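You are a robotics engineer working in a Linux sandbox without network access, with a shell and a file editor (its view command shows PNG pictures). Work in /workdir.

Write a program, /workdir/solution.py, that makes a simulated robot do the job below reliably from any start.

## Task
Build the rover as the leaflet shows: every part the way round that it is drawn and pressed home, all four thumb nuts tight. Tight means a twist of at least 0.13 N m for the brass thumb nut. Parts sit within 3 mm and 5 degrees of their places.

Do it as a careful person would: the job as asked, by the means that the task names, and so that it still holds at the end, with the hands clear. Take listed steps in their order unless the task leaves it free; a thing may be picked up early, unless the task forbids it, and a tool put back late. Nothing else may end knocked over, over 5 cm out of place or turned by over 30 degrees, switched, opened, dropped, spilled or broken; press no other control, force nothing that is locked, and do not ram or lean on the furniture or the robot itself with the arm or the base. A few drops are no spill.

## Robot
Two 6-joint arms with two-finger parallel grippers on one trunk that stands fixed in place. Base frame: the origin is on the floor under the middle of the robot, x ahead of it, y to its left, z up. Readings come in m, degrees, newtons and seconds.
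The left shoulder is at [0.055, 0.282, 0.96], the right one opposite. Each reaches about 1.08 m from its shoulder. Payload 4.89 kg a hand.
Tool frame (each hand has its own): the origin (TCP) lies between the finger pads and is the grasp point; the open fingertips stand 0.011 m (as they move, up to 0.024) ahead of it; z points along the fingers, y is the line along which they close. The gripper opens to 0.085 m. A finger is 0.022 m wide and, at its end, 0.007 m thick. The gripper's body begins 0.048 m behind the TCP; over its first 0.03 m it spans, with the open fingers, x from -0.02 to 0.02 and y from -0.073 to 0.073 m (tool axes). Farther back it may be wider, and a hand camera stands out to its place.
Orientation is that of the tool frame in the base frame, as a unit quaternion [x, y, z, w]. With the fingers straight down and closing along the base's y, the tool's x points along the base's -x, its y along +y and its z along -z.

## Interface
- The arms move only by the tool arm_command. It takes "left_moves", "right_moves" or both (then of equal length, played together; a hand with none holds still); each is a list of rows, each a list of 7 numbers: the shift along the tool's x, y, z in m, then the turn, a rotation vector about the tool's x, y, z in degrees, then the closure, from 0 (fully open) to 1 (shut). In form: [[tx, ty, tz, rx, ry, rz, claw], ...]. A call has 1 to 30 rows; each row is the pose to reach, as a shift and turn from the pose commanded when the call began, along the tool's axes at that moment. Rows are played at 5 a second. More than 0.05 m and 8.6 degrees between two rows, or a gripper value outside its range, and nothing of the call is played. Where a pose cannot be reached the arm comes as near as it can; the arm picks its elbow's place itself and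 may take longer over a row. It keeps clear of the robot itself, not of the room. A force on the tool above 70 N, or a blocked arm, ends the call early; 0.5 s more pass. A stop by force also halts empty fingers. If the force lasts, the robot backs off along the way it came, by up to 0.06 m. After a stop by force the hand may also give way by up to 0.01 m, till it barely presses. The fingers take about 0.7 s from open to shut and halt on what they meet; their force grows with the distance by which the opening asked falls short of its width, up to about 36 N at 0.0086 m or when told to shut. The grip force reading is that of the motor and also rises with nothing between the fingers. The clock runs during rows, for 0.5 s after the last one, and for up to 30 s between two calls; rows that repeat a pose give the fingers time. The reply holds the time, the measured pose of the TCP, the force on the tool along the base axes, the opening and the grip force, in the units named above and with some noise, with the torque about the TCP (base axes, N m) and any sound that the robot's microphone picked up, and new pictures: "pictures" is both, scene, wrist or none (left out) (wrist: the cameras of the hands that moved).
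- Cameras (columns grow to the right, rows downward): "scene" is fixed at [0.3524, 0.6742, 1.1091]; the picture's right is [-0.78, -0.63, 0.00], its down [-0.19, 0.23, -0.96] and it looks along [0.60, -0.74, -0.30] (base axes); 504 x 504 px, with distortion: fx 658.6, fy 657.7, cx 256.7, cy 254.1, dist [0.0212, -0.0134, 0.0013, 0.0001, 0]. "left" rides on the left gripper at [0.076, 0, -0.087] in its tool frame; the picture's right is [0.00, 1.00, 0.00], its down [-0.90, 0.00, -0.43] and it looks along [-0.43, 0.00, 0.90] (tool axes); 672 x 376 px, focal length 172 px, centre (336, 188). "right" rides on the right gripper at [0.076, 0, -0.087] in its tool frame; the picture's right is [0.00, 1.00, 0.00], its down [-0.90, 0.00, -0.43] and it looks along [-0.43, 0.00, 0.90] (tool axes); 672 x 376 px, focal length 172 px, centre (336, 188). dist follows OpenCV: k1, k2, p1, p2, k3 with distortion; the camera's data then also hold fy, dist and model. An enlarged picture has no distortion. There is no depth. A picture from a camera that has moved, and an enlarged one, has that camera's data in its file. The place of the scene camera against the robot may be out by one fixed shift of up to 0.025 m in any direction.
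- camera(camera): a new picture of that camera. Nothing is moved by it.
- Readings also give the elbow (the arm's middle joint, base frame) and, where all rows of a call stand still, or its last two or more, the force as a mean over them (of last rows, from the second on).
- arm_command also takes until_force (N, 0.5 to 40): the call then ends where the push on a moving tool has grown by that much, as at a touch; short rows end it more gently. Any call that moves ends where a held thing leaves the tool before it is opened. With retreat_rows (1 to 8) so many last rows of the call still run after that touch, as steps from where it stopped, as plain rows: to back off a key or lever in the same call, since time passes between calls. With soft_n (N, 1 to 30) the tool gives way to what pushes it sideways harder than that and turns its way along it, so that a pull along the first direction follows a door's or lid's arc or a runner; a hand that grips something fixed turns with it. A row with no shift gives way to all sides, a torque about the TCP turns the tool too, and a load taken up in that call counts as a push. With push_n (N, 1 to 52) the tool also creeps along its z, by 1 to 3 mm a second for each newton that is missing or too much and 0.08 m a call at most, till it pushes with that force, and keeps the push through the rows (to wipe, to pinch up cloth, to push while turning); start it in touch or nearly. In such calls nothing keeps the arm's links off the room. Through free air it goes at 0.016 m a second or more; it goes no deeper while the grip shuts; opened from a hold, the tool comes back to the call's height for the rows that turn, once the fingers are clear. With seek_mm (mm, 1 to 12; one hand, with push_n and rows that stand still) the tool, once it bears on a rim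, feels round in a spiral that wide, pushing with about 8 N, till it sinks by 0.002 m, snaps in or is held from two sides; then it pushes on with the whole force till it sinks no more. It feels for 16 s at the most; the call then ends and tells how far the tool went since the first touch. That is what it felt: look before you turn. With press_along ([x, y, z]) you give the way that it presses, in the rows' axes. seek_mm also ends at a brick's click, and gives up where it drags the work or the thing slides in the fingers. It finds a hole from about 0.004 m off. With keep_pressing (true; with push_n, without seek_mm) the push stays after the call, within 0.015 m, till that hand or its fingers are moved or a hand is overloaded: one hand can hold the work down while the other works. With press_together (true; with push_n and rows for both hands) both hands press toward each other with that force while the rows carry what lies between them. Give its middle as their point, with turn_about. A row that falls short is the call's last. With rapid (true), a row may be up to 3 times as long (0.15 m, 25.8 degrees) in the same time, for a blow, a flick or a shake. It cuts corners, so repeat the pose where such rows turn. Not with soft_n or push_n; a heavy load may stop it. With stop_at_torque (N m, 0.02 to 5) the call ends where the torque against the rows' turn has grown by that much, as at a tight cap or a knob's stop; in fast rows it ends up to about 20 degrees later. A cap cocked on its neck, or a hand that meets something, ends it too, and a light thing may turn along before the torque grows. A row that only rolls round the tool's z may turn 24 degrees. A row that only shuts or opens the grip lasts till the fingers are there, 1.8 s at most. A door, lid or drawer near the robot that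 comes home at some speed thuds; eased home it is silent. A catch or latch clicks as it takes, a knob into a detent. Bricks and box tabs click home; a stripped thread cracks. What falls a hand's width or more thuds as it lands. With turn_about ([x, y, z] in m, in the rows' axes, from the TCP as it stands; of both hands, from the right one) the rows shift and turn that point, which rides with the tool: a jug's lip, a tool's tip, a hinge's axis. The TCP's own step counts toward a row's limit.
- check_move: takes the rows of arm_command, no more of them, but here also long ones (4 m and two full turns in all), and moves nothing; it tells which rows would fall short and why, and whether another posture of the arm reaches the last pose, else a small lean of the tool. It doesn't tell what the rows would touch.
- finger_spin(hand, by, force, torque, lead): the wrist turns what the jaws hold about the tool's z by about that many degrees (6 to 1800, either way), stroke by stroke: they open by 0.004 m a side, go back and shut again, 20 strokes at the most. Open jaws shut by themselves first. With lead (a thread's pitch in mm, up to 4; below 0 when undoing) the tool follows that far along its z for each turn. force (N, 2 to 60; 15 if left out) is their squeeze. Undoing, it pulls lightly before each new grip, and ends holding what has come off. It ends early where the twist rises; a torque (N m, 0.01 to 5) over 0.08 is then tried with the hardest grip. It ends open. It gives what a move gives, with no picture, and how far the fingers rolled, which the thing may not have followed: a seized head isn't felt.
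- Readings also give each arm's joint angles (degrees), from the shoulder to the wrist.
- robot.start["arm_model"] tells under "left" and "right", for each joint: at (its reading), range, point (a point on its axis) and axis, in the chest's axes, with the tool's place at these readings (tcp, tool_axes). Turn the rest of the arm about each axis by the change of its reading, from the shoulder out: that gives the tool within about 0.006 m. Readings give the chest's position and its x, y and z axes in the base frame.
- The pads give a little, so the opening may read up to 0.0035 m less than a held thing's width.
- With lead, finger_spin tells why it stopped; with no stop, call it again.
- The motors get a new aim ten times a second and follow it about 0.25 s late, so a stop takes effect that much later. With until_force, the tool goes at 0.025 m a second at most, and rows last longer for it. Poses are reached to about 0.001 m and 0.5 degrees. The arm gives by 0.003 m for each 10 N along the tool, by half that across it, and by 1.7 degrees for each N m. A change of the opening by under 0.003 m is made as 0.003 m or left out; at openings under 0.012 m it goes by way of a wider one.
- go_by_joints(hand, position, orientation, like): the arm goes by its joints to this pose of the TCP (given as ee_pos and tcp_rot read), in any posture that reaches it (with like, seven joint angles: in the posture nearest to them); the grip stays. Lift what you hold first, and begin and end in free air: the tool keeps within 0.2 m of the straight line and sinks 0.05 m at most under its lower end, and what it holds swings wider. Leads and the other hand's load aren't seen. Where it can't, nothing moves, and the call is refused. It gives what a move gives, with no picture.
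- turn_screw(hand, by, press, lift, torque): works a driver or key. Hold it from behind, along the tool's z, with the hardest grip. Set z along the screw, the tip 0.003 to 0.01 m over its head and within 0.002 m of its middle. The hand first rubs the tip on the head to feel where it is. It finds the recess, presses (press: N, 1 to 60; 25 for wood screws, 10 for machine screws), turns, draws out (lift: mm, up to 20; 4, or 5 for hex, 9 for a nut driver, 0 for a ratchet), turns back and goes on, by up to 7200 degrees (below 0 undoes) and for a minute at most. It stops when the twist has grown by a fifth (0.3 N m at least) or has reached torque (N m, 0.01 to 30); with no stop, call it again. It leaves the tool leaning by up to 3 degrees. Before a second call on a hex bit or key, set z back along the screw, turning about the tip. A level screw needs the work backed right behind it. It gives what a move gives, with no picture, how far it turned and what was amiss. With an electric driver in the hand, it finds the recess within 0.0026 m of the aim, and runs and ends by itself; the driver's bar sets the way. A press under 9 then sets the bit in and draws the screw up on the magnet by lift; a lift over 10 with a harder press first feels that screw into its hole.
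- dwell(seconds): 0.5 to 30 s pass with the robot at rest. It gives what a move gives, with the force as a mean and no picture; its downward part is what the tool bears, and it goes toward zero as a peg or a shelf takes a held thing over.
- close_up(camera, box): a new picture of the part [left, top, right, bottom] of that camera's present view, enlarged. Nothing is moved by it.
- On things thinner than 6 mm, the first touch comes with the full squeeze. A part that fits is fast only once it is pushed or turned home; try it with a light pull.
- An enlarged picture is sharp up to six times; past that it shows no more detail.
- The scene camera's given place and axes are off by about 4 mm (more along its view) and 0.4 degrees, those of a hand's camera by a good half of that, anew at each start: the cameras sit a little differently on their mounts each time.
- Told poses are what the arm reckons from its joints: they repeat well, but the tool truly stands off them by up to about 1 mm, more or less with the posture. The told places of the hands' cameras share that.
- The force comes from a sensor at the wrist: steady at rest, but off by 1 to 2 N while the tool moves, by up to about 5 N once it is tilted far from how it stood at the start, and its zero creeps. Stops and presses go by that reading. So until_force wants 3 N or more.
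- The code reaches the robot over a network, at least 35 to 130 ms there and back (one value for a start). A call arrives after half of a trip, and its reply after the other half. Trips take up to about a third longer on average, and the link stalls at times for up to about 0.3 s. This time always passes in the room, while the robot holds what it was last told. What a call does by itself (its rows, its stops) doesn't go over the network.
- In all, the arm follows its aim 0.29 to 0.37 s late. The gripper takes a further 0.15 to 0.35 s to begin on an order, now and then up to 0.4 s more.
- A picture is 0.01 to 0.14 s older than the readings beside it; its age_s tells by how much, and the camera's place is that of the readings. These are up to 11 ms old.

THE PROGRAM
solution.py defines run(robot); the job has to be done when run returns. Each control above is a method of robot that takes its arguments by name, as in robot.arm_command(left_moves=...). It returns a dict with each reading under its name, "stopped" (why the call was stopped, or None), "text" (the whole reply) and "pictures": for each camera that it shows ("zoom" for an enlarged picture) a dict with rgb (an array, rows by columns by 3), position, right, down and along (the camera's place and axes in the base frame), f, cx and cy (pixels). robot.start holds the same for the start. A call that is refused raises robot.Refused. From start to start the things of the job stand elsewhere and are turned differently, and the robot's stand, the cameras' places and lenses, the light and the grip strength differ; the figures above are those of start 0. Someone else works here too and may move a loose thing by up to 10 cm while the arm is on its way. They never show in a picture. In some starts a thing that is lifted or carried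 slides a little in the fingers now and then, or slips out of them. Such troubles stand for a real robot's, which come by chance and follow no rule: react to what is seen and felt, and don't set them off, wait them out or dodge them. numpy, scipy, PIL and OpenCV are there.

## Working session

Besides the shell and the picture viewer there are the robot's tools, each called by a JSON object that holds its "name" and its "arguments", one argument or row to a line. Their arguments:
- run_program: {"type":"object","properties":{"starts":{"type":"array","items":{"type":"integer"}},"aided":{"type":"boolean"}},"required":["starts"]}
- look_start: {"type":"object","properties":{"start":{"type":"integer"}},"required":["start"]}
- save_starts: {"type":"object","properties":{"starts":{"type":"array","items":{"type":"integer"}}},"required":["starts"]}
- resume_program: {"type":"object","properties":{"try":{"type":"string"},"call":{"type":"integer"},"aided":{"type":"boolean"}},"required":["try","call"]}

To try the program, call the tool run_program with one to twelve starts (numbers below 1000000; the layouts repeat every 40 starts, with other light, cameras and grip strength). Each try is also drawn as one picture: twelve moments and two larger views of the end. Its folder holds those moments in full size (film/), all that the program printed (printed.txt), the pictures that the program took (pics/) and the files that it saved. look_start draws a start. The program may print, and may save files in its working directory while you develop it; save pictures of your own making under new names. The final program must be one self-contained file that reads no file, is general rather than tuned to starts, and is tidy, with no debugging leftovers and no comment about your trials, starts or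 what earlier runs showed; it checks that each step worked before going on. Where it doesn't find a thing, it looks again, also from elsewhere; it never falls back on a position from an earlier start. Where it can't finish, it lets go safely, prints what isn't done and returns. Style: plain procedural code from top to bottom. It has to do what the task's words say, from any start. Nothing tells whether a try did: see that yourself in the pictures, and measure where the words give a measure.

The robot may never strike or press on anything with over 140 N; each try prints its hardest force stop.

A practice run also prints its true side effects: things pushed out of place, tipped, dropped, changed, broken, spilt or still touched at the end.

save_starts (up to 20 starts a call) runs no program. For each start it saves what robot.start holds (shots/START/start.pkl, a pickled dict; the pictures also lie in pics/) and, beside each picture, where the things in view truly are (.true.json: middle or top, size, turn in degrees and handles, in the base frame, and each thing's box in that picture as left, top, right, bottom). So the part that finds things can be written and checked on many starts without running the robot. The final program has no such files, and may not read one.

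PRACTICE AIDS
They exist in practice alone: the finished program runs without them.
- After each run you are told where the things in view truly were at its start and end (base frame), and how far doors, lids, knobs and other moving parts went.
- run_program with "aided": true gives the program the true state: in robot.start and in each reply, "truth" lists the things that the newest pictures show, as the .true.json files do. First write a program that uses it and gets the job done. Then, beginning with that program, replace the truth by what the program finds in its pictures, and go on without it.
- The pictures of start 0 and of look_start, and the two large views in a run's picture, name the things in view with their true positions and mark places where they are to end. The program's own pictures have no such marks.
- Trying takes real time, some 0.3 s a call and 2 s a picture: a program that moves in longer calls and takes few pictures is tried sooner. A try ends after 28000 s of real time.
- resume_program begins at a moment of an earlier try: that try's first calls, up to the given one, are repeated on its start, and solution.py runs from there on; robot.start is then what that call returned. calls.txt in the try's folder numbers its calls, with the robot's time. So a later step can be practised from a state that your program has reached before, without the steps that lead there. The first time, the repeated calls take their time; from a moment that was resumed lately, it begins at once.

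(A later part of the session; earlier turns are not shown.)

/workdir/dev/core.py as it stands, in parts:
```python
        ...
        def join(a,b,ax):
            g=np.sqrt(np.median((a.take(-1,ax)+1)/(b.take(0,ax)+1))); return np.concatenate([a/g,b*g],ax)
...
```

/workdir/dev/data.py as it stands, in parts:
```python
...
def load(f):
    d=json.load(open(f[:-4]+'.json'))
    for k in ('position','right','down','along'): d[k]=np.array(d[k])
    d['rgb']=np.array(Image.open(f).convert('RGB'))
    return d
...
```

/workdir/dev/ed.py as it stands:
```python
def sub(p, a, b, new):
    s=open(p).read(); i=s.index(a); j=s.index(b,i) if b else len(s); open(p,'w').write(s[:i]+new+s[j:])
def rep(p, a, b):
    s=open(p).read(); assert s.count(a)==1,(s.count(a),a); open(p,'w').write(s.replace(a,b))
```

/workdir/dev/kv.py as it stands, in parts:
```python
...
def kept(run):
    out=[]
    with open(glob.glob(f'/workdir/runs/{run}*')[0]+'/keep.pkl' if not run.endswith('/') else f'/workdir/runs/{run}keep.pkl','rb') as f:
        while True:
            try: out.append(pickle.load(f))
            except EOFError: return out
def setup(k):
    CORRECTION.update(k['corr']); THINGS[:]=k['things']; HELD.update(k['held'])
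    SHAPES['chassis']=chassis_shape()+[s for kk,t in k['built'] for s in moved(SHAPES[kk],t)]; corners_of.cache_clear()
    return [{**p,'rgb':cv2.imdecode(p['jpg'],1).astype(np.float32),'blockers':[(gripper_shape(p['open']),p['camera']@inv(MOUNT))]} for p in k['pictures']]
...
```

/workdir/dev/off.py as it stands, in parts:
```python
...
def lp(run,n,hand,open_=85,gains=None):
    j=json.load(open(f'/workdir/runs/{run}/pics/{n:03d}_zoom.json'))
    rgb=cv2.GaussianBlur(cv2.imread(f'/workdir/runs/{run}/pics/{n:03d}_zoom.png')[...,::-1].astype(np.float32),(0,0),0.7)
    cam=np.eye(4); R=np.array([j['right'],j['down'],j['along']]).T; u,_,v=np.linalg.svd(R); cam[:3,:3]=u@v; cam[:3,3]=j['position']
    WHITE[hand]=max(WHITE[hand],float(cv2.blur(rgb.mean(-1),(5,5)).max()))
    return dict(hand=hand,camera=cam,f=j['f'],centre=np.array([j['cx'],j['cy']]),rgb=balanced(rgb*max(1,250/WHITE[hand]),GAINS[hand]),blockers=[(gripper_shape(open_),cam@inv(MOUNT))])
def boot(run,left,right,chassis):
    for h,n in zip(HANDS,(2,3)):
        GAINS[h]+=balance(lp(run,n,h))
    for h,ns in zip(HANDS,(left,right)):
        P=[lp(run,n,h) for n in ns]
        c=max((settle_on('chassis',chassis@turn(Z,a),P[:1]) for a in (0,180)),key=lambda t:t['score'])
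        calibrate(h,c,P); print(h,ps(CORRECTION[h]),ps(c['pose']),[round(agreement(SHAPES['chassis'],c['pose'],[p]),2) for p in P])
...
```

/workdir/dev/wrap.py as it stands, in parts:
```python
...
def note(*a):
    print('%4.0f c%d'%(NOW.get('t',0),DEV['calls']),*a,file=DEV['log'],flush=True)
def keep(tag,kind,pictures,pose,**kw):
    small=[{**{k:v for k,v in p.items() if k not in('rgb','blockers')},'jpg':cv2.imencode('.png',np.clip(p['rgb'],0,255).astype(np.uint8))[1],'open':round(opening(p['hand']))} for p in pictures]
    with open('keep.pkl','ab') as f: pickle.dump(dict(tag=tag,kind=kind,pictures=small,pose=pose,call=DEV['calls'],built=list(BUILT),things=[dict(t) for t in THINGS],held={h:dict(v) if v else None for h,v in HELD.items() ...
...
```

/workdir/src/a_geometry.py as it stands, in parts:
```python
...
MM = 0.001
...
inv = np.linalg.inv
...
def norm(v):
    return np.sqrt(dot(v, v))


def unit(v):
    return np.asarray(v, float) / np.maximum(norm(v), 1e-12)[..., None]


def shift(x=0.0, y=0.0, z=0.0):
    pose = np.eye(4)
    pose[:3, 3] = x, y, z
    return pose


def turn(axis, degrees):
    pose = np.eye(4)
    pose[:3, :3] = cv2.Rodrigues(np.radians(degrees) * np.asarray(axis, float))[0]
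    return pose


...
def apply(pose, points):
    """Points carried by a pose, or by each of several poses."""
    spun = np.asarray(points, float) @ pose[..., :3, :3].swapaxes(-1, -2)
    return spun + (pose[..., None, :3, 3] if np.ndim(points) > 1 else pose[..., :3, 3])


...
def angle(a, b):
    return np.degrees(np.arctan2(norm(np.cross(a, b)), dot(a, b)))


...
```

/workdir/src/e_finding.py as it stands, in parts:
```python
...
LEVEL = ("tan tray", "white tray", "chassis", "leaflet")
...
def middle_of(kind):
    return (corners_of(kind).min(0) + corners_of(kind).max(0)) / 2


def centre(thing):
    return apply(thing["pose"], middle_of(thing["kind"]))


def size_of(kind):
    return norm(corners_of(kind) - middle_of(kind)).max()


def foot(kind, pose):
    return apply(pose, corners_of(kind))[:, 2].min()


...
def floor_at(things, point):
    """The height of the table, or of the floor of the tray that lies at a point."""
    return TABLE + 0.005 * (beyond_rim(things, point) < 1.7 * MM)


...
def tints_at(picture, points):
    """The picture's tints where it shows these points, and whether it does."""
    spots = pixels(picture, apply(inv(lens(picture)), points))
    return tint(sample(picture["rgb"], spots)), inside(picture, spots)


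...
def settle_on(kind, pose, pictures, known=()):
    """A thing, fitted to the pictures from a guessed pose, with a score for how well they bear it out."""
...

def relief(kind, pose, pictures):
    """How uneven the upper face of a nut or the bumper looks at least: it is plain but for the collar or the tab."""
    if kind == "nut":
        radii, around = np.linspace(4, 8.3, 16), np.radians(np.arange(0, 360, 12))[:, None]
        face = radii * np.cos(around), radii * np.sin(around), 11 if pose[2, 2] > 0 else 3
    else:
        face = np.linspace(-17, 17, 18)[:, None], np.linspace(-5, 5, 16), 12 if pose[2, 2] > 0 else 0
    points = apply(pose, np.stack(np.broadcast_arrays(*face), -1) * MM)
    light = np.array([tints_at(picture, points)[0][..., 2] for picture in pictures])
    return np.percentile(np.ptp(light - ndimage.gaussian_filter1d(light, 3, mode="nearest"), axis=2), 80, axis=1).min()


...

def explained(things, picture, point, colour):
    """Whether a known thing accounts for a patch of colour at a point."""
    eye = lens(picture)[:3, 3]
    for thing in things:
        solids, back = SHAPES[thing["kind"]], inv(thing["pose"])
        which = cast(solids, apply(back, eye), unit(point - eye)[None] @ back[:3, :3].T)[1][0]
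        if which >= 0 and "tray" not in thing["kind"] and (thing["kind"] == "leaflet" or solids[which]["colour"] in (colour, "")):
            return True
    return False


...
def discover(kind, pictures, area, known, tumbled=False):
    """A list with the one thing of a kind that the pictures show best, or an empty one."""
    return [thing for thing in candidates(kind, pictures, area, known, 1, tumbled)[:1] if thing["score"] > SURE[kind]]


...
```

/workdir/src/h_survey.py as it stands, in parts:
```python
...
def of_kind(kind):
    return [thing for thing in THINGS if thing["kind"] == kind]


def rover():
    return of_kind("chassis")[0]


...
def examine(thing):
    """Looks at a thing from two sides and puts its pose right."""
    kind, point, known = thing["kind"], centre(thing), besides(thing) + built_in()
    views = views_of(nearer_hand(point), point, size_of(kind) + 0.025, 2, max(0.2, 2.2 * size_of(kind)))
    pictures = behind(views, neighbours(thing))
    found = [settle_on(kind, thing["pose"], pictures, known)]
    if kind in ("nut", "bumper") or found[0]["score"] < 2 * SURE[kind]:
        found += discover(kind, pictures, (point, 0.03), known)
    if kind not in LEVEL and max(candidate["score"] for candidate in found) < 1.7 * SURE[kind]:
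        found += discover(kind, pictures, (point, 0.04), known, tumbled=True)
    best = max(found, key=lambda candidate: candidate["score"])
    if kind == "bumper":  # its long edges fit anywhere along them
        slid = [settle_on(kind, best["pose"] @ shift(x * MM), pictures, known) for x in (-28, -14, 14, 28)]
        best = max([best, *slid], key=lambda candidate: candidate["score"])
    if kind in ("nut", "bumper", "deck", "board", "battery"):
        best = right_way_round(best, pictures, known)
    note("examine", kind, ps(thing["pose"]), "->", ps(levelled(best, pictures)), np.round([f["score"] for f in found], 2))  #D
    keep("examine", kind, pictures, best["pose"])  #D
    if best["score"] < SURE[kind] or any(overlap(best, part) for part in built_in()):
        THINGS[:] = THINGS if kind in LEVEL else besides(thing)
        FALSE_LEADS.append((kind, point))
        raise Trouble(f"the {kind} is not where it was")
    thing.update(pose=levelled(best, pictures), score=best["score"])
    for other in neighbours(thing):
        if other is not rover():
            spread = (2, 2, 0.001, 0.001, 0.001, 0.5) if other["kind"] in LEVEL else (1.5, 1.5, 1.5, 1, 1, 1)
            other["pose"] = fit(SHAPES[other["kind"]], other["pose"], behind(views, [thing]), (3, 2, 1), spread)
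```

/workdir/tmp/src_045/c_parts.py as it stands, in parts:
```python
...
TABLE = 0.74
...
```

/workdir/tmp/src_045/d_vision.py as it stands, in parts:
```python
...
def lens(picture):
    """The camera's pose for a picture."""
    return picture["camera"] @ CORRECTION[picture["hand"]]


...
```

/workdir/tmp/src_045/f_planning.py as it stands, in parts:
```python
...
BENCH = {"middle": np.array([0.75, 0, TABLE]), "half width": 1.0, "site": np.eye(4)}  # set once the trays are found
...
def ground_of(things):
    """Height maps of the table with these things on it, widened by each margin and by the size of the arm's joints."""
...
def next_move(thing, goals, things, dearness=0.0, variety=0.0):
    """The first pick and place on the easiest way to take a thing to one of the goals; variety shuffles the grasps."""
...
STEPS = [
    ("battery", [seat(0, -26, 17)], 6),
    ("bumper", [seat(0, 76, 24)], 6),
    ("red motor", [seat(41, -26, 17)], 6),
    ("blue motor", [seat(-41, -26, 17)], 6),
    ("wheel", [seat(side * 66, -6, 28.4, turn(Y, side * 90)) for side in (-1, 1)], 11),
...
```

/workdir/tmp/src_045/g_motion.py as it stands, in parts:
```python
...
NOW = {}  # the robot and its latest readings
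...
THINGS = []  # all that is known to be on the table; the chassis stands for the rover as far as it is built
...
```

```bash
cd /workdir && cat src/f_planning.py
```

```text
# ---------------------------------------------------------------- room to move

GROUND_CORNER, GROUND_CELLS = np.array([0.35, -0.65]), np.array([950, 1300])
MARGINS = np.array([0, 1.5, 3, 5, 8, 12], np.float32)
PARKING = {hand: placed(tool_down(0), [0.36, 0.36 * SIDE[hand], 1.1]) for hand in HANDS}
BENCH = {"middle": np.array([0.75, 0, TABLE]), "half width": 1.0, "site": np.eye(4)}  # set once the trays are found
UNREACHED = {hand: [] for hand in HANDS}  # poses that an arm has fallen short of
CHANCE = np.random.default_rng(0)


def cells(points):
    index = np.clip(np.rint((points[..., :2] - GROUND_CORNER) / MM).astype(int), 0, GROUND_CELLS - 1)
    return index[..., 0], index[..., 1]


def ground_of(things):
    """Height maps of the table with these things on it, widened by each margin and by the size of the arm's joints."""
    heights = np.full(GROUND_CELLS, TABLE, np.float32)
    for thing in things:
        for solid in moved(SHAPES[thing["kind"]], thing["pose"]):
            (x0, x1), (y0, y1) = cells(np.array([solid["corners"].min(0), solid["corners"].max(0)]))
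            spots = np.mgrid[x0 : x1 + 1, y0 : y1 + 1].transpose(1, 2, 0) * MM + GROUND_CORNER
            upward = solid["normals"][:, 2] + 1e-9
            levels = (solid["offsets"] - spots @ solid["normals"][:, :2].T) / upward
            top, bottom = levels[..., upward > 0].min(-1), levels[..., upward < 0].max(-1)
            window = heights[x0 : x1 + 1, y0 : y1 + 1]
            np.maximum(window, np.where(top >= bottom, top, 0), out=window)
    discs = [(np.hypot(*np.mgrid[-int(r) : int(r) + 1, -int(r) : int(r) + 1]) <= r).astype(np.uint8) for r in MARGINS]
    return np.stack([cv2.dilate(heights, disc) for disc in discs + [np.ones((101, 101), np.uint8)]], -1)


def clearance(ground, poses, points, upward=1.0):
    """For each pose, the least room (mm, up to the last margin) round these points; room under them counts upward times."""
    rooms = np.zeros(len(poses))
    levels, columns = ground.reshape(-1, ground.shape[-1]), np.float32(np.c_[points, np.ones(len(points))].T)
    poses = np.float32(shift(*MM / 2 - GROUND_CORNER) @ poses)[:, :3]
    for first in range(0, len(poses), 100):
        x, y, z = (poses[first : first + 100].swapaxes(0, 1).reshape(-1, 4) @ columns).reshape(3, -1)
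        cell = np.int32(x / MM) * GROUND_CELLS[1] + np.int32(y / MM)
        cell[(cell < 0) | (cell >= len(levels))] = 0
        near = np.flatnonzero(z - levels[cell, -2] < MARGINS[-1] * MM)
        over = (z[near] - levels[cell[near], :-1].T.copy()) * np.float32(upward / MM)
        room = np.full(len(z), MARGINS[-1])
        room[near] = np.minimum(over, MARGINS[:, None]).max(0)
        rooms[first : first + 100] = room.reshape(-1, len(points)).min(1)
    return rooms


@functools.cache
def gripper_points(width, gap):
    """Points on the fingertips and on the rest of the gripper, opened by a gap on either side of a width (mm)."""
    opening = min(round(width + 2 * gap), 85)
    solids = moved(gripper_shape(opening), shift(0, 0, (fingertip(width) - fingertip(opening)) * MM))
    tips = skin(solids[:4], 3 * MM)
    rest = np.vstack([skin(solids[2:-5], 7 * MM), skin(solids[-5:], 12 * MM)])
    return tips[tips[:, 2] > (fingertip(width) - 24) * MM], rest[rest[:, 2] < (fingertip(width) - 24) * MM]


def crowding(ground, tools, width, gap=2.5):
    """How cramped the gripper is at each pose; infinite where it would touch something."""
    tips, rest = gripper_points(width, gap)
    room = clearance(ground, tools, tips, 2.0)
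    cost = np.where(room > 1.2, 3 / np.maximum(room, 1), np.inf)
    room = clearance(ground, tools[cost < np.inf], rest)
    cost[cost < np.inf] += np.where(room > 3.5, 8 / np.maximum(room, 1), np.inf)
    return cost


def strain(ground, hand, tools, slack=0.0):
    """How awkward each pose is for an arm; infinite where it is out of reach or the wrist would touch something."""
    arm = posture(hand, tools)
    joints = arm["joints"]
    aside = SIDE[hand] * (joints[..., 1] - BENCH["middle"][1])
    free = joints[..., 2] - ground[(*cells(joints), -1)] > 0.065 - 0.005 * slack
    free &= (aside > -0.3 - 0.05 * slack) & (aside < BENCH["half width"] + 0.015 * slack)
    free &= norm((joints - PARKING[OTHER[hand]][:3, 3])[..., :2]) > 0.25 - 0.04 * slack
    able = (arm["stretch"] < 0.809 + 0.005 * slack) & (arm["stretch"] > 0.25)
    able &= (abs(arm["yaw"]) < 62 + 4 * slack) & (abs(arm["roll"]) < 168 + 8 * slack)
    able &= (SIDE[hand] * arm["yaw"] < 51 + 2 * slack) | (abs(arm["roll"]) < 30)  # else the gripper meets the forearm
    for pose in UNREACHED[hand]:
        able &= (abs(tools - pose)[..., :3, :] > [0.15, 0.15, 0.15, 0.05]).any((-1, -2))
    cost = (np.maximum(arm["stretch"] - 0.74, 0) / 0.06) ** 2 + np.maximum(arm["stretch"] - 0.798, 0) / 0.003
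    cost += 0.5 * (arm["roll"] / 160) ** 2 + np.maximum(-aside[..., 0], 0) / 0.25
    return np.where(able & free.all(-1), cost, np.inf)


# ---------------------------------------------------------------- choosing grasps

# The holds on the deck's sockets: closing axis, width and place along the deck (mm).
SOCKETS = [(X, 17.4, -4), (X, 17.4, 8), (X, 17.4, -18), (Y, 45.4, -6), (X, 19, 70), (Y, 13, 70), (X, 14.6, -64), (Y, 14.6, -64)]
# Per kind: the axis that the fingers close along, the width there and the middle of the hold (mm).
GRIPS = {
    "chassis": [(X, 32, (0, -12, 20)), (Y, 54, (0, -26, 20)), (X, 78.8, (0, 42, 42)), (X, 78.8, (0, -76, 42))],
    "bumper": [(Y, 15, (x, 0, 6)) for x in (0, -26, 26)] + [(Z, 18, (x, 0, 3)) for x in (0, -14, 14)],
    "battery": [(X, 26, (0, 0, 8.5)), (Z, 17, (0, 0, 8.5)), (Y, 48, (0, 0, 8.5))],
    "red motor": [(X, 19, (0, 6, 11)), (X, 19, (0, 22, 11)), (Z, 22.5, (0, 8, 11)), (Y, 66, (0, 0, 11))],
    "wheel": [(X, 56, (0, 0, 0))],
    "spacer": [(X, 12.9, (0, 0, 0)), (X, 12.9, (0, 0, 8)), (X, 12.9, (0, 0, -8))],
    "deck": [(axis, width, (0, y, z)) for axis, width, y in SOCKETS for z in (9, 11, 12, 13, 14)],
    "nut": [(X, 19.8, (0, 0, 7))],
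    "board": [(X, 42.2, (0, -2, 4)), (Y, 59, (0, -0.5, 2))],
    "lamp": [(X, 17.8, (0, 0, 6)), (Z, 26.8, (0, 0, 7.2))],
    "sensor": [(X, 44.8, (0, -3, 14)), (Y, 13.5, (0, 1.5, 14)), (Z, 31, (0, -2, 8.5))],
}
GRIPS["blue motor"] = GRIPS["red motor"]
# Per kind: the axes that may point up while it is put down to be taken anew.
RESTS = {"bumper": [Y, X, -X], "spacer": [Z, Y], "nut": [Z, Y, -Z], "lamp": [Y], "wheel": [Y, -Z], "sensor": [-Y, Y]}
RESTS.update({kind: [Z, X, -X] for kind in ("battery", "red motor", "blue motor")})
REGRASP = 6.0  # the cost of putting a part down to take it anew
ELBOW_ROOM = 0.022  # what is kept free round the rover (m)


def twins(kind, pose):
    """The poses at which a part looks and fits the same as at this one, beginning with its x axis level."""
    if kind not in ROUND:
        return [pose, pose @ turn(Z, 180)] if kind == "bumper" else [pose]
    pose = pose @ turn(Z, heading(pose[2, :2]) + 90) if abs(pose[2, 2]) < 0.999 else pose
    ends = [pose, pose @ turn(X, 180)] if kind == "spacer" else [pose]
    return [end @ turn(Z, spun) for end in ends for spun in range(0, 360, 15)]


@functools.cache
def grasps_for(kind):
    """Ways to hold a part: tool poses in its frame, widths (mm) and how poor each hold is."""
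    surface = skin(SHAPES[kind], (0.7 if kind == "nut" else 1.5) * MM)
    asides = {"spacer": (0,), "nut": (-7, -4, 0, 4, 7)}.get(kind, (-6, 0, 6))
    depths = (0, 1.4, 3, 4.5) if kind == "nut" else (1.5, 3, 4.5, 7, 10)
    poses, widths, costs = [], [], []
    for axis, width, middle in GRIPS[kind]:
        second_best = 2.0 * (kind != "bumper" and width != GRIPS[kind][0][1])
        tip, base = fingertip(width), shift(*np.array(middle) * MM) @ swing(Y, axis)
        points = apply(inv(base), surface) / MM
        points = points[norm(points) < 70]
        beyond = abs(points[:, 1]) - width / 2
        faces = [(abs(beyond) < 0.8) & (side * points[:, 1] > 0) & (norm(points[:, ::2]) < 11) for side in (-1, 1)]
        for tilt, aside, depth in itertools.product(range(0, 360, 15), asides, depths):
            local = turn(Y, tilt) @ shift(aside * MM, 0, (depth - tip) * MM)
            x, _, z = abs(apply(inv(local), points * MM).T[0]) / MM, *apply(inv(local), points * MM).T[1:] / MM
            fingers = (x < 12) & ((beyond < 11) & (z < tip + 1.2 - np.maximum(x - 10, 0)) | (beyond < 17) & (z < tip - 5))
            links = (x < 19) & (beyond < 37) & (z < tip - 37)
            touched = (beyond > 0.8) & (fingers | links) | (x < 40) & (z < -44)
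            cover = min(((x < 10.5) & (z < tip - 0.5))[face].mean() for face in faces)
            if cover > 0.35 and not touched.any():
                poses += [base @ local, base @ local @ turn(Z, 180)]
                widths += [width] * 2
                off_centre = abs(aside) / 15 + norm(np.array(middle) - middle_of(kind) / MM) / 40
                costs += [second_best + 3 * (1 - cover) ** 2 + off_centre] * 2
    return np.array(poses), np.array(widths), np.array(costs)


def hold_costs(kind, poses, ground, leaning):
    """The cost of each grasp with each hand for a part at each pose; leaning is the tool's tilt that costs one."""
    grasps, widths, _ = grasps_for(kind)
    tools = np.array(poses)[:, None] @ grasps
    tilt = angle(tools[..., :3, 2], -Z)
    costs = np.full((2, *tilt.shape), np.inf)
    fair = (tilt < 61) & (abs(tools[..., 2, 1]) < 0.75)
    for index, hand in enumerate(HANDS):
        raised = strain(ground, hand, shift(0, 0, 0.04) @ tools[fair], 0.8) < np.inf
        costs[index][fair] = np.where(raised, strain(ground, hand, tools[fair]), np.inf)
    for width in set(widths):
        these = (costs.min(0) < np.inf) & (widths == width)
        costs[:, these] += crowding(ground, tools[these], width)
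    return (costs + (tilt / leaning) ** 2 + 3 * abs(tools[..., 2, 1])).transpose(1, 0, 2)


def off_site(points):
    """How far points, given in the chassis' frame, are from the ground that the rover and the fitting of its wheels take up."""
    body, wheels = abs(points[..., :2]) - [0.054, 0.088], abs(points[..., :2] + [0, 0.006]) - [0.09, 0.028]
    return np.minimum(norm(np.maximum(body, 0)), norm(np.maximum(wheels, 0)))


def exposure(ground, points):
    """How easily a part would roll off the table's front edge from these points, from 0 to 1; a tray's rim holds it back."""
    near_edge = np.clip((BENCH["middle"][0] - 0.02 - points[:, 0]) / 0.11, 0, 1)
    return np.where(ground[(*cells(points), 0)] > TABLE + 0.004, 0.25 * near_edge, 0.2 + 0.8 * near_edge)


def way_stations(kind, things, ground, spins, origin):
    """Poses with these orientations at which a part can be put down on free and level places, to be taken anew."""
    grid = level_grid(BENCH["middle"], (0.13, 0.46), 0.01).reshape(-1, 3)
    bumpy, high = cv2.Laplacian(ground[..., 0], cv2.CV_32F) != 0, ground[..., 0] > 0.765
    low, tall = (cv2.distanceTransform(np.uint8(~taken), cv2.DIST_L2, 3)[cells(grid)] * MM for taken in (bumpy, high))
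    room = np.minimum(low - size_of(kind), 0.025) + 0.3 * np.minimum(tall, 0.12) - 0.1 * np.maximum(grid[:, 0] - 0.7, 0)
    room -= 0.03 * exposure(ground, grid)
    room[(low < min(size_of(kind) + 0.005, 0.05)) | (ground[(*cells(grid), 0)] > TABLE + 0.006)] = -np.inf
    room[off_site(apply(inv(BENCH["site"]), grid)) < size_of(kind) + ELBOW_ROOM] = -np.inf
    poses = []
    for side in (origin[1] - BENCH["middle"][1], -0.2, 0.2, 0, -0.4, 0.4):
        spot = grid[np.argmax(room - 0.25 * abs(grid[:, 1] - BENCH["middle"][1] - side))]
        if room.max() > -np.inf:
            for spin, yaw in itertools.product(spins, range(0, 360, 30)):
                rest = placed(turn(Z, yaw) @ spin, 0)
                middle = apply(rest, middle_of(kind))
                poses.append(shift(*spot[:2] - middle[:2], floor_at(things, spot) - foot(kind, rest)) @ rest)
        room[norm(grid - spot) < 0.08] = -np.inf
    return poses


def resting_places(thing, others, ground):
    """Where a thing can be put down, and what it costs to carry it there."""
    spins = [swing(up, Z) for up in RESTS.get(thing["kind"], [Z])]
    poses = np.reshape(way_stations(thing["kind"], others, ground, spins, centre(thing)), (-1, 4, 4))
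    return list(poses), 3 * exposure(ground, poses[:, :3, 3]) + 6 * norm(poses[:, :3, 3] - centre(thing))


def next_move(thing, goals, things, dearness=0.0, variety=0.0):
    """The first pick and place on the easiest way to take a thing to one of the goals; variety shuffles the grasps."""
    kind = thing["kind"]
    others = [other for other in things if other is not thing]
    ground = ground_of(others)
    grasps, widths, poor = grasps_for(kind)
    poor = poor + variety * CHANCE.random(len(poor))
    starts = twins(kind, thing["pose"])
    sunk = max(0.0, floor_at(others, centre(thing)) - foot(kind, thing["pose"])) * (kind in ROUND)
    taking = hold_costs(kind, shift(0, 0, min(sunk, 1.5 * MM)) @ starts, ground, 45) + poor
    leaving = hold_costs(kind, goals, ground, 30) + np.reshape(dearness, (-1, 1, 1))
    if kind == "nut":
        leaving[:, :, (norm(grasps[:, :2, 3]) > 0.1 * MM) | (grasps[:, 2, 2] > -0.999)] = np.inf
    targets = list(goals)
    if (taking.min(0) + leaving.min(0)).min() > 2 * REGRASP and kind != "chassis":
        stations, carrying = resting_places(thing, others, ground)
        holding = hold_costs(kind, stations, ground, 45) if stations else leaving[:0]
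        direct = leaving
        for _ in range(3):
            onward = (holding + poor + leaving.min(0)).min((1, 2))
            leaving = np.vstack([direct, holding + (onward + carrying)[:, None, None] + REGRASP])
        targets += stations
    total = taking.min(0) + leaving.min(0)
    hand, grasp = np.unravel_index(total.argmin(), total.shape)
    if total[hand, grasp] == np.inf:
        return None
    target = leaving[:, hand, grasp].argmin()
    return {
        "hand": HANDS[hand],
        "from": starts[taking[:, hand, grasp].argmin()],
        "to": targets[target],
        "goal": target if target < len(goals) else None,
        "grasp": grasps[grasp],
        "width": widths[grasp],
        "slack": 3.5,
        "cost": total[hand, grasp],
    }


def rough_move(thing, things, variety):
    """A way to take hold of an awkwardly lying part across whatever comes between the fingers, if there is one."""
    ground = ground_of([other for other in things if other is not thing])
    surface, middle = (apply(thing["pose"], points) for points in (skin(SHAPES[thing["kind"]], MM), middle_of(thing["kind"])))
    moves = []
    for hand, yaw, lean in itertools.product(HANDS, range(0, 360, 10), (0, 12, 24, 36)):
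        base = placed(tool_down(yaw, lean, heading(middle - [0.06, 0.42 * SIDE[hand], 0])), middle)
        x, y, z = apply(inv(base), surface).T / MM
        for aside, depth in itertools.product((-27, -18, -9, 0, 9, 18, 27), (-4, -2, 0, 2, 4, 6)):
            between = abs(x - aside) < 12
            held = y[(abs(x - aside) < 8) & (z < depth - 1)]
            if len(held) < 60 or np.ptp(y[between]) > min(np.ptp(held) + 2.5, 70) or z.min() < depth - 36:
                continue
            width = round(np.ptp(y[between]))
            pose = base @ shift(*np.array([aside, y[between].min() + width / 2, depth - fingertip(width)]) * MM)
            cost = strain(ground, hand, np.array([pose, shift(0, 0, 0.04) @ pose])).max() + crowding(ground, pose[None], width)[0]
            cost += width / 8 + abs(aside) / 15 + lean / 30 - depth / 4 + variety * CHANCE.random()
            grasp = inv(thing["pose"]) @ pose
            moves.append({"hand": hand, "from": thing["pose"], "grasp": grasp, "width": width, "slack": width - 4, "cost": cost})
    return min((move for move in moves if move["cost"] < np.inf), key=lambda move: move["cost"], default=None)


# ---------------------------------------------------------------- the rover, as the leaflet has it


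def seat(x, y, z, spin=np.eye(4)):
    return shift(x * MM, y * MM, z * MM) @ spin


# Per step: the kind of part, its seats in the chassis' frame, and how deep (mm) it goes into them.
STEPS = [
    ("battery", [seat(0, -26, 17)], 6),
    ("bumper", [seat(0, 76, 24)], 6),
    ("red motor", [seat(41, -26, 17)], 6),
    ("blue motor", [seat(-41, -26, 17)], 6),
    ("wheel", [seat(side * 66, -6, 28.4, turn(Y, side * 90)) for side in (-1, 1)], 11),
    ("spacer", [seat(x, y, 31) for x, y in POSTS], 36),
    ("deck", [seat(0, -8, 45)], 8),
    ("nut", [seat(x, y, 48) for x, y in POSTS], 5),
    ("board", [seat(0, -14, 59)], 10),
    ("sensor", [seat(0, 62, 56)], 7),
    ("lamp", [seat(0, -72, 55)], 6),
]


def in_the_way(thing, sites):
    """For each site, whether a thing would have to be moved before the rover is built there."""
    near = off_site(apply(inv(sites) @ thing["pose"], corners_of(thing["kind"]))).min(-1) < ELBOW_ROOM
    return near & (thing["kind"] not in (*LEVEL, "deck", "wheel"))


def building_sites(chassis, things, bother):
    """Poses for the chassis that are in easy reach, with their costs; bother is the cost of each part in the way."""
    ground = ground_of([thing for thing in things if thing["kind"] in (*LEVEL, "deck", "wheel") and thing is not chassis])
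    middle = BENCH["middle"]
    spots = level_grid(middle, (0.12, 0.08), 0.01).reshape(-1, 3)
    poses = np.array([chassis["pose"]] + [shift(*spot) @ turn(Z, yaw) for spot in spots for yaw in range(-180, 1, 15)])
    footprint = level_grid([0, 0, 0.008], (0.054, 0.088), 0.006).reshape(-1, 3)
    footprint = np.vstack([footprint, level_grid([0, -0.006, 0.004], (0.096, 0.03), 0.006).reshape(-1, 3)])
    room = clearance(ground, poses, footprint, 20.0)
    costs = np.where(room > 1, 12 / np.maximum(room, 1), np.inf) + bother * sum(in_the_way(thing, poses) for thing in things)
    costs += np.maximum(middle[0] - 0.158 - apply(poses, footprint)[..., 0].min(1), 0) / 0.007
    costs += np.maximum(poses[:, 0, 3] - middle[0] + 0.02, 0) / 0.05
    for x, y in POSTS + [(0, 76)]:
        tools = tool_down(0) + np.zeros((len(poses), 1, 1))
        tools[:, :3, 3] = apply(poses, np.array([x, y, 100]) * MM)
        left, right = (np.minimum(strain(ground, hand, tools), 3) for hand in HANDS)
        costs += 0.1 * left + 0.3 * right + np.where(tools[:, 1, 3] > poses[:, 1, 3], left, right) ** 2 / 3
    costs += np.maximum(-poses[:, 0, 1], 0) * 10
    costs[1:] += 1
    best = np.argsort(costs)[:60]
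    return list(poses[best]), costs[best]
```

```bash
cd /workdir && cp -r src tmp/src_pre_batt && cat > dev/e60.py <<'EOF'
from ed import *
sub('/workdir/src/e_finding.py','def relief(kind','def explained(','''def relief(pose, face, picture):
    """How uneven a face looks along the rows of a grid (mm) on it."""
    light = tints_at(picture, apply(pose, np.stack(np.broadcast_arrays(*face), -1) * MM))[0][..., 2]
    return np.percentile(np.ptp(light - ndimage.gaussian_filter1d(light, 3, mode="nearest"), axis=1), 80)


def upside_down(kind, pose, pictures):
    """Whether the upper face of a nut or the bumper shows the collar or the tab; their other faces are plain."""
    if kind == "nut":
        radii, around = np.linspace(4, 8.3, 16), np.radians(np.arange(0, 360, 12))[:, None]
        face, plain = (radii * np.cos(around), radii * np.sin(around), 11 if pose[2, 2] > 0 else 3), 0.1
    else:
        face, plain = (np.linspace(-17, 17, 18)[:, None], np.linspace(-5, 5, 16), 12 if pose[2, 2] > 0 else 0), 0.15
    note("relief", np.round([relief(pose, face, picture) for picture in pictures], 2))  #D
    return all(relief(pose, face, picture) > plain for picture in pictures)


def by_its_print(pose, pictures):
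    """The battery's pose, rolled over if its print turns out to be on the other one of its wide faces."""
    facings = [unit(apply(inv(pose), lens(picture)[:3, 3]) - middle_of("battery"))[2] for picture in pictures]
    facing, picture = max(zip(facings, pictures), key=lambda entry: abs(entry[0]))
    printed = relief(pose, (np.linspace(-9, 9, 24), np.linspace(0, 10, 11)[:, None], 17 * (facing > 0)), picture) > 0.13
    note("print", np.round(facings, 2), printed)  #D
    return pose @ shift(0, 0, 0.017) @ turn(Y, 180) if abs(facing) > 0.2 and printed != (facing > 0) else pose


def right_way_round(thing, pictures, known):
    """The thing, or the same turned end for end if the pictures bear that out better."""
    kind, pose = thing["kind"], thing["pose"]
    height = {"nut": 14, "bumper": 12}.get(kind)
    reverse = shift(0, 0, height * MM) @ turn(X, 180) if height else shift(*2 * middle_of(kind)[:2]) @ turn(Z, 180)
    other = settle_on(kind, pose @ reverse, pictures, known)
    if height and abs(pose[2, 2]) > (0.7 if kind == "nut" else 0.9):
        return thing if upside_down(kind, pose, pictures) == (pose[2, 2] < 0) else other
    best = max(thing, other, key=lambda one: one["score"])
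    return {**best, "pose": by_its_print(best["pose"], pictures)} if kind == "battery" else best


''')
rep('/workdir/src/h_survey.py','''    """Looks at a thing from two sides and puts its pose right."""''','''    """Looks at a thing from several sides and puts its pose right."""''')
rep('/workdir/src/h_survey.py','size_of(kind) + 0.025, 2, max(0.2, 2.2 * size_of(kind)))','size_of(kind) + 0.025, 3 if kind == "battery" else 2, max(0.2, 2.2 * size_of(kind)))')
EOF
cd dev && python e60.py && cd .. && python dev/build.py dev && cat dev/kv.py && cat > dev/t55.py <<'EOF'
from off import *
R='045_start74'
ns=sorted(int(f.split('/')[-1].split('_')[0]) for f in glob.glob(f'/workdir/runs/{R}/pics/*_zoom.json'))
boot(R,ns[2:5],ns[5:8],shift(.649,.04,TABLE)@turn(Z,-95))
for pair,h in (((86,88),'left'),((138,140),'left'),((178,180),'left'),((196,199),'left')):
    P=[lp(R,n,h) for n in pair]
    rays=[(lens(p)[:3,3],lens(p)[:3,:3]@unit([*(np.array([336,188])-p['centre'])/p['f'],1])) for p in P]
    pt=rays[0][0]+rays[0][1]*(0.752-rays[0][0][2])/rays[0][1][2]
    t=discover('battery',P,(pt,0.03),[])[0]
    for tt in (t,{**t,'pose':t['pose']@shift(0,0,.017)@turn(Y,180)}):
        r=right_way_round(tt,P,[]); print(pair,np.round(tt['pose'][:3,2],2),'->',np.round(r['pose'][:3,2],2),np.round(r['pose'][:3,1],2))
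n=0;bad=0
for run in sorted(glob.glob('/workdir/runs/*/keep.pkl')):
    r=run.split('/')[-2]
    if int(r[:3]) <40: continue
    for k in kept(r+'/'):
        if k['tag']=='examine' and k['kind']=='battery':
            P=setup(k); q=by_its_print(k['pose'],P); n+=1
            if q is not k['pose']: bad+=1; print('rolled',r,k['pose'][2,:3])
print(n,bad)
EOF
cd dev && python t55.py 2>&1 | grep -v '^print' | tail -30
```

```text
from core import *
def kept(run):
    out=[]
    with open(glob.glob(f'/workdir/runs/{run}*')[0]+'/keep.pkl' if not run.endswith('/') else f'/workdir/runs/{run}keep.pkl','rb') as f:
        while True:
            try: out.append(pickle.load(f))
            except EOFError: return out
def setup(k):
    CORRECTION.update(k['corr']); THINGS[:]=k['things']; HELD.update(k['held'])
    SHAPES['chassis']=chassis_shape()+[s for kk,t in k['built'] for s in moved(SHAPES[kk],t)]; corners_of.cache_clear()
    return [{**p,'rgb':cv2.imdecode(p['jpg'],1).astype(np.float32),'blockers':[(gripper_shape(p['open']),p['camera']@inv(MOUNT))]} for p in k['pictures']]
def show(ks,cols=3,scale=0.66,edges=True):
    ims=[]
    for k in ks:
        for p in setup(k):
            im=draw(p,[(SHAPES[k['kind']],k['pose'])] if edges and k['pose'] is not None else []).copy(); cv2.putText(im,'%s %s c%d'%(k['tag'],k['kind'],k['call']),(5,20),0,0.7,(255,0,255),2); ims.append(im)
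    mont(ims,'/workdir/tmp/a.png',cols,scale)
if __name__=='__main__':
    K=kept(sys.argv[1]+'/'); a,b=int(sys.argv[2]),int(sys.argv[3]); tags=sys.argv[4].split(',') if len(sys.argv)>4 else None
    show([k for k in K if a<=k['call']<=b and (not tags or k['tag'] in tags)])
left [-2.8 -2.   1.5] [-0.02  0.   -0.26] [649.5  40.4 740. ] [85.35 -0.   -0.  ] [np.float64(0.52), np.float64(0.56), np.float64(0.5)]
right [ 2.1 -1.   0.4] [-0.09 -0.14  0.05] [649.3  37.5 740. ] [85.52  0.   -0.  ] [np.float64(0.52), np.float64(0.55), np.float64(0.53)]
(86, 88) [ 0.01 -0.02  1.  ] -> [ 0.01 -0.02  1.  ] [-1.   -0.01  0.01]
(86, 88) [-0.01  0.02 -1.  ] -> [ 0.01 -0.02  1.  ] [-1.   -0.01  0.01]
(138, 140) [ 0.88 -0.47  0.01] -> [-0.88  0.47 -0.01] [-0.47 -0.88  0.  ]
(138, 140) [-0.88  0.47 -0.01] -> [-0.88  0.47 -0.01] [-0.47 -0.88  0.  ]
(178, 180) [ 0.89 -0.45  0.01] -> [-0.89  0.45 -0.01] [-0.45 -0.89 -0.01]
(178, 180) [-0.89  0.45 -0.01] -> [-0.89  0.45 -0.01] [-0.45 -0.89 -0.01]
(196, 199) [-0.  0.  1.] -> [ 0. -0. -1.] [1. 0. 0.]
(196, 199) [ 0. -0. -1.] -> [ 0. -0. -1.] [1. 0. 0.]
27 0
```

```bash
cd /workdir/dev && cat > t56.py <<'EOF'
from off import *
import time
W=pickle.load(open('/workdir/tmp/w93.pkl','rb'))
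print(type(W), [type(w) for w in W] if not isinstance(W,dict) else W.keys())
T,B=W
THINGS[:]=T; BENCH.update(B); NOW['leaflet']=ground_of(of_kind('leaflet'))
print([(t['kind'],np.round(centre(t),3).tolist()) for t in THINGS])
seat=STEPS[0][1][0]
for name,spin in (('down',turn(Y,180)),('side',turn(Y,90)),('side2',turn(Y,-90)),('end',turn(X,90))):
  for spot,yaw in (((0.66,0.27),0),((0.66,0.27),90),((0.62,-0.3),40)):
    rest=turn(Z,yaw)@spin
    THINGS[:]=[t for t in T if t['kind']!='battery' and (t['kind'] in LEVEL or norm(centre(t)[:2]-spot)>0.07)]
    th={'kind':'battery','pose':shift(*spot-apply(rest,middle_of('battery'))[:2],floor_at(THINGS,np.array([*spot,0.74]))-foot('battery',rest))@rest,'score':1}
    THINGS.append(th); out=[]
    for i in range(5):
        m=next_move(th,[rover()['pose']@seat],THINGS)
        if not m: out.append('NONE'); break
        out.append('%s c%.0f w%d up%s tilts%s'%(m['hand'][0],m['cost'],m['width'],np.round(m['to'][2,:3]).astype(int),[round(angle((m[k]@m['grasp'])[:3,2],-Z)) for k in ('from','to')]))
        if m['goal'] is not None: break
        th['pose']=m['to']
    print(name,spot,yaw,' | '.join(out))
EOF
python t56.py 2>&1 | tail -20
```

```text
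<class 'tuple'> [<class 'list'>, <class 'dict'>]
[('tan tray', [0.834, -0.181, 0.748]), ('leaflet', [1.126, 0.061, 0.89]), ('white tray', [0.834, 0.361, 0.748]), ('chassis', [0.777, 0.099, 0.774]), ('deck', [0.945, 0.395, 0.765]), ('wheel', [0.755, 0.342, 0.775]), ('wheel', [0.756, -0.158, 0.774]), ('red motor', [0.753, 0.285, 0.758]), ('blue motor', [0.714, -0.03, 0.754]), ('board', [0.767, -0.228, 0.76]), ('bumper', [0.775, 0.024, 0.773]), ('sensor', [0.799, -0.093, 0.755]), ('lamp', [0.88, -0.272, 0.755]), ('nut', [0.896, -0.178, 0.754]), ('nut', [0.87, -0.24, 0.753]), ('nut', [0.961, -0.298, 0.754]), ('nut', [0.659, -0.093, 0.748]), ('spacer', [0.826, 0.421, 0.762]), ('spacer', [0.958, 0.261, 0.761]), ('spacer', [0.922, 0.288, 0.761]), ('spacer', [0.686, 0.334, 0.755])]
down (0.66, 0.27) 0 l c35 w48 up[1 0 0] tilts[45, 45] | l c19 w48 up[0 0 1] tilts[30, 60] | l c4 w26 up[0 0 1] tilts[0, 0]
down (0.66, 0.27) 90 NONE
down (0.62, -0.3) 40 r c38 w48 up[1 0 0] tilts[45, 45] | r c19 w48 up[0 0 1] tilts[45, 45] | r c5 w26 up[0 0 1] tilts[0, 0]
side (0.66, 0.27) 0 l c20 w48 up[0 0 1] tilts[45, 45] | l c4 w26 up[0 0 1] tilts[0, 0]
side (0.66, 0.27) 90 l c30 w17 up[-1  0  0] tilts[0, 0] | l c17 w48 up[0 0 1] tilts[60, 30] | l c4 w26 up[0 0 1] tilts[0, 0]
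side (0.62, -0.3) 40 r c20 w48 up[0 0 1] tilts[60, 30] | r c5 w26 up[0 0 1] tilts[0, 0]
side2 (0.66, 0.27) 0 l c19 w48 up[0 0 1] tilts[45, 45] | l c4 w26 up[0 0 1] tilts[0, 0]
side2 (0.66, 0.27) 90 l c30 w17 up[1 0 0] tilts[0, 0] | l c17 w48 up[0 0 1] tilts[60, 30] | l c4 w26 up[0 0 1] tilts[0, 0]
side2 (0.62, -0.3) 40 r c22 w48 up[0 0 1] tilts[30, 60] | r c5 w26 up[0 0 1] tilts[0, 0]
end (0.66, 0.27) 0 l c17 w26 up[0 0 1] tilts[45, 45] | l c4 w26 up[0 0 1] tilts[0, 0]
end (0.66, 0.27) 90 l c16 w26 up[0 0 1] tilts[45, 45] | l c4 w26 up[0 0 1] tilts[0, 0]
end (0.62, -0.3) 40 r c35 w17 up[1 0 0] tilts[60, 30] | r c19 w48 up[0 0 1] tilts[45, 45] | r c5 w26 up[0 0 1] tilts[0, 0]
```

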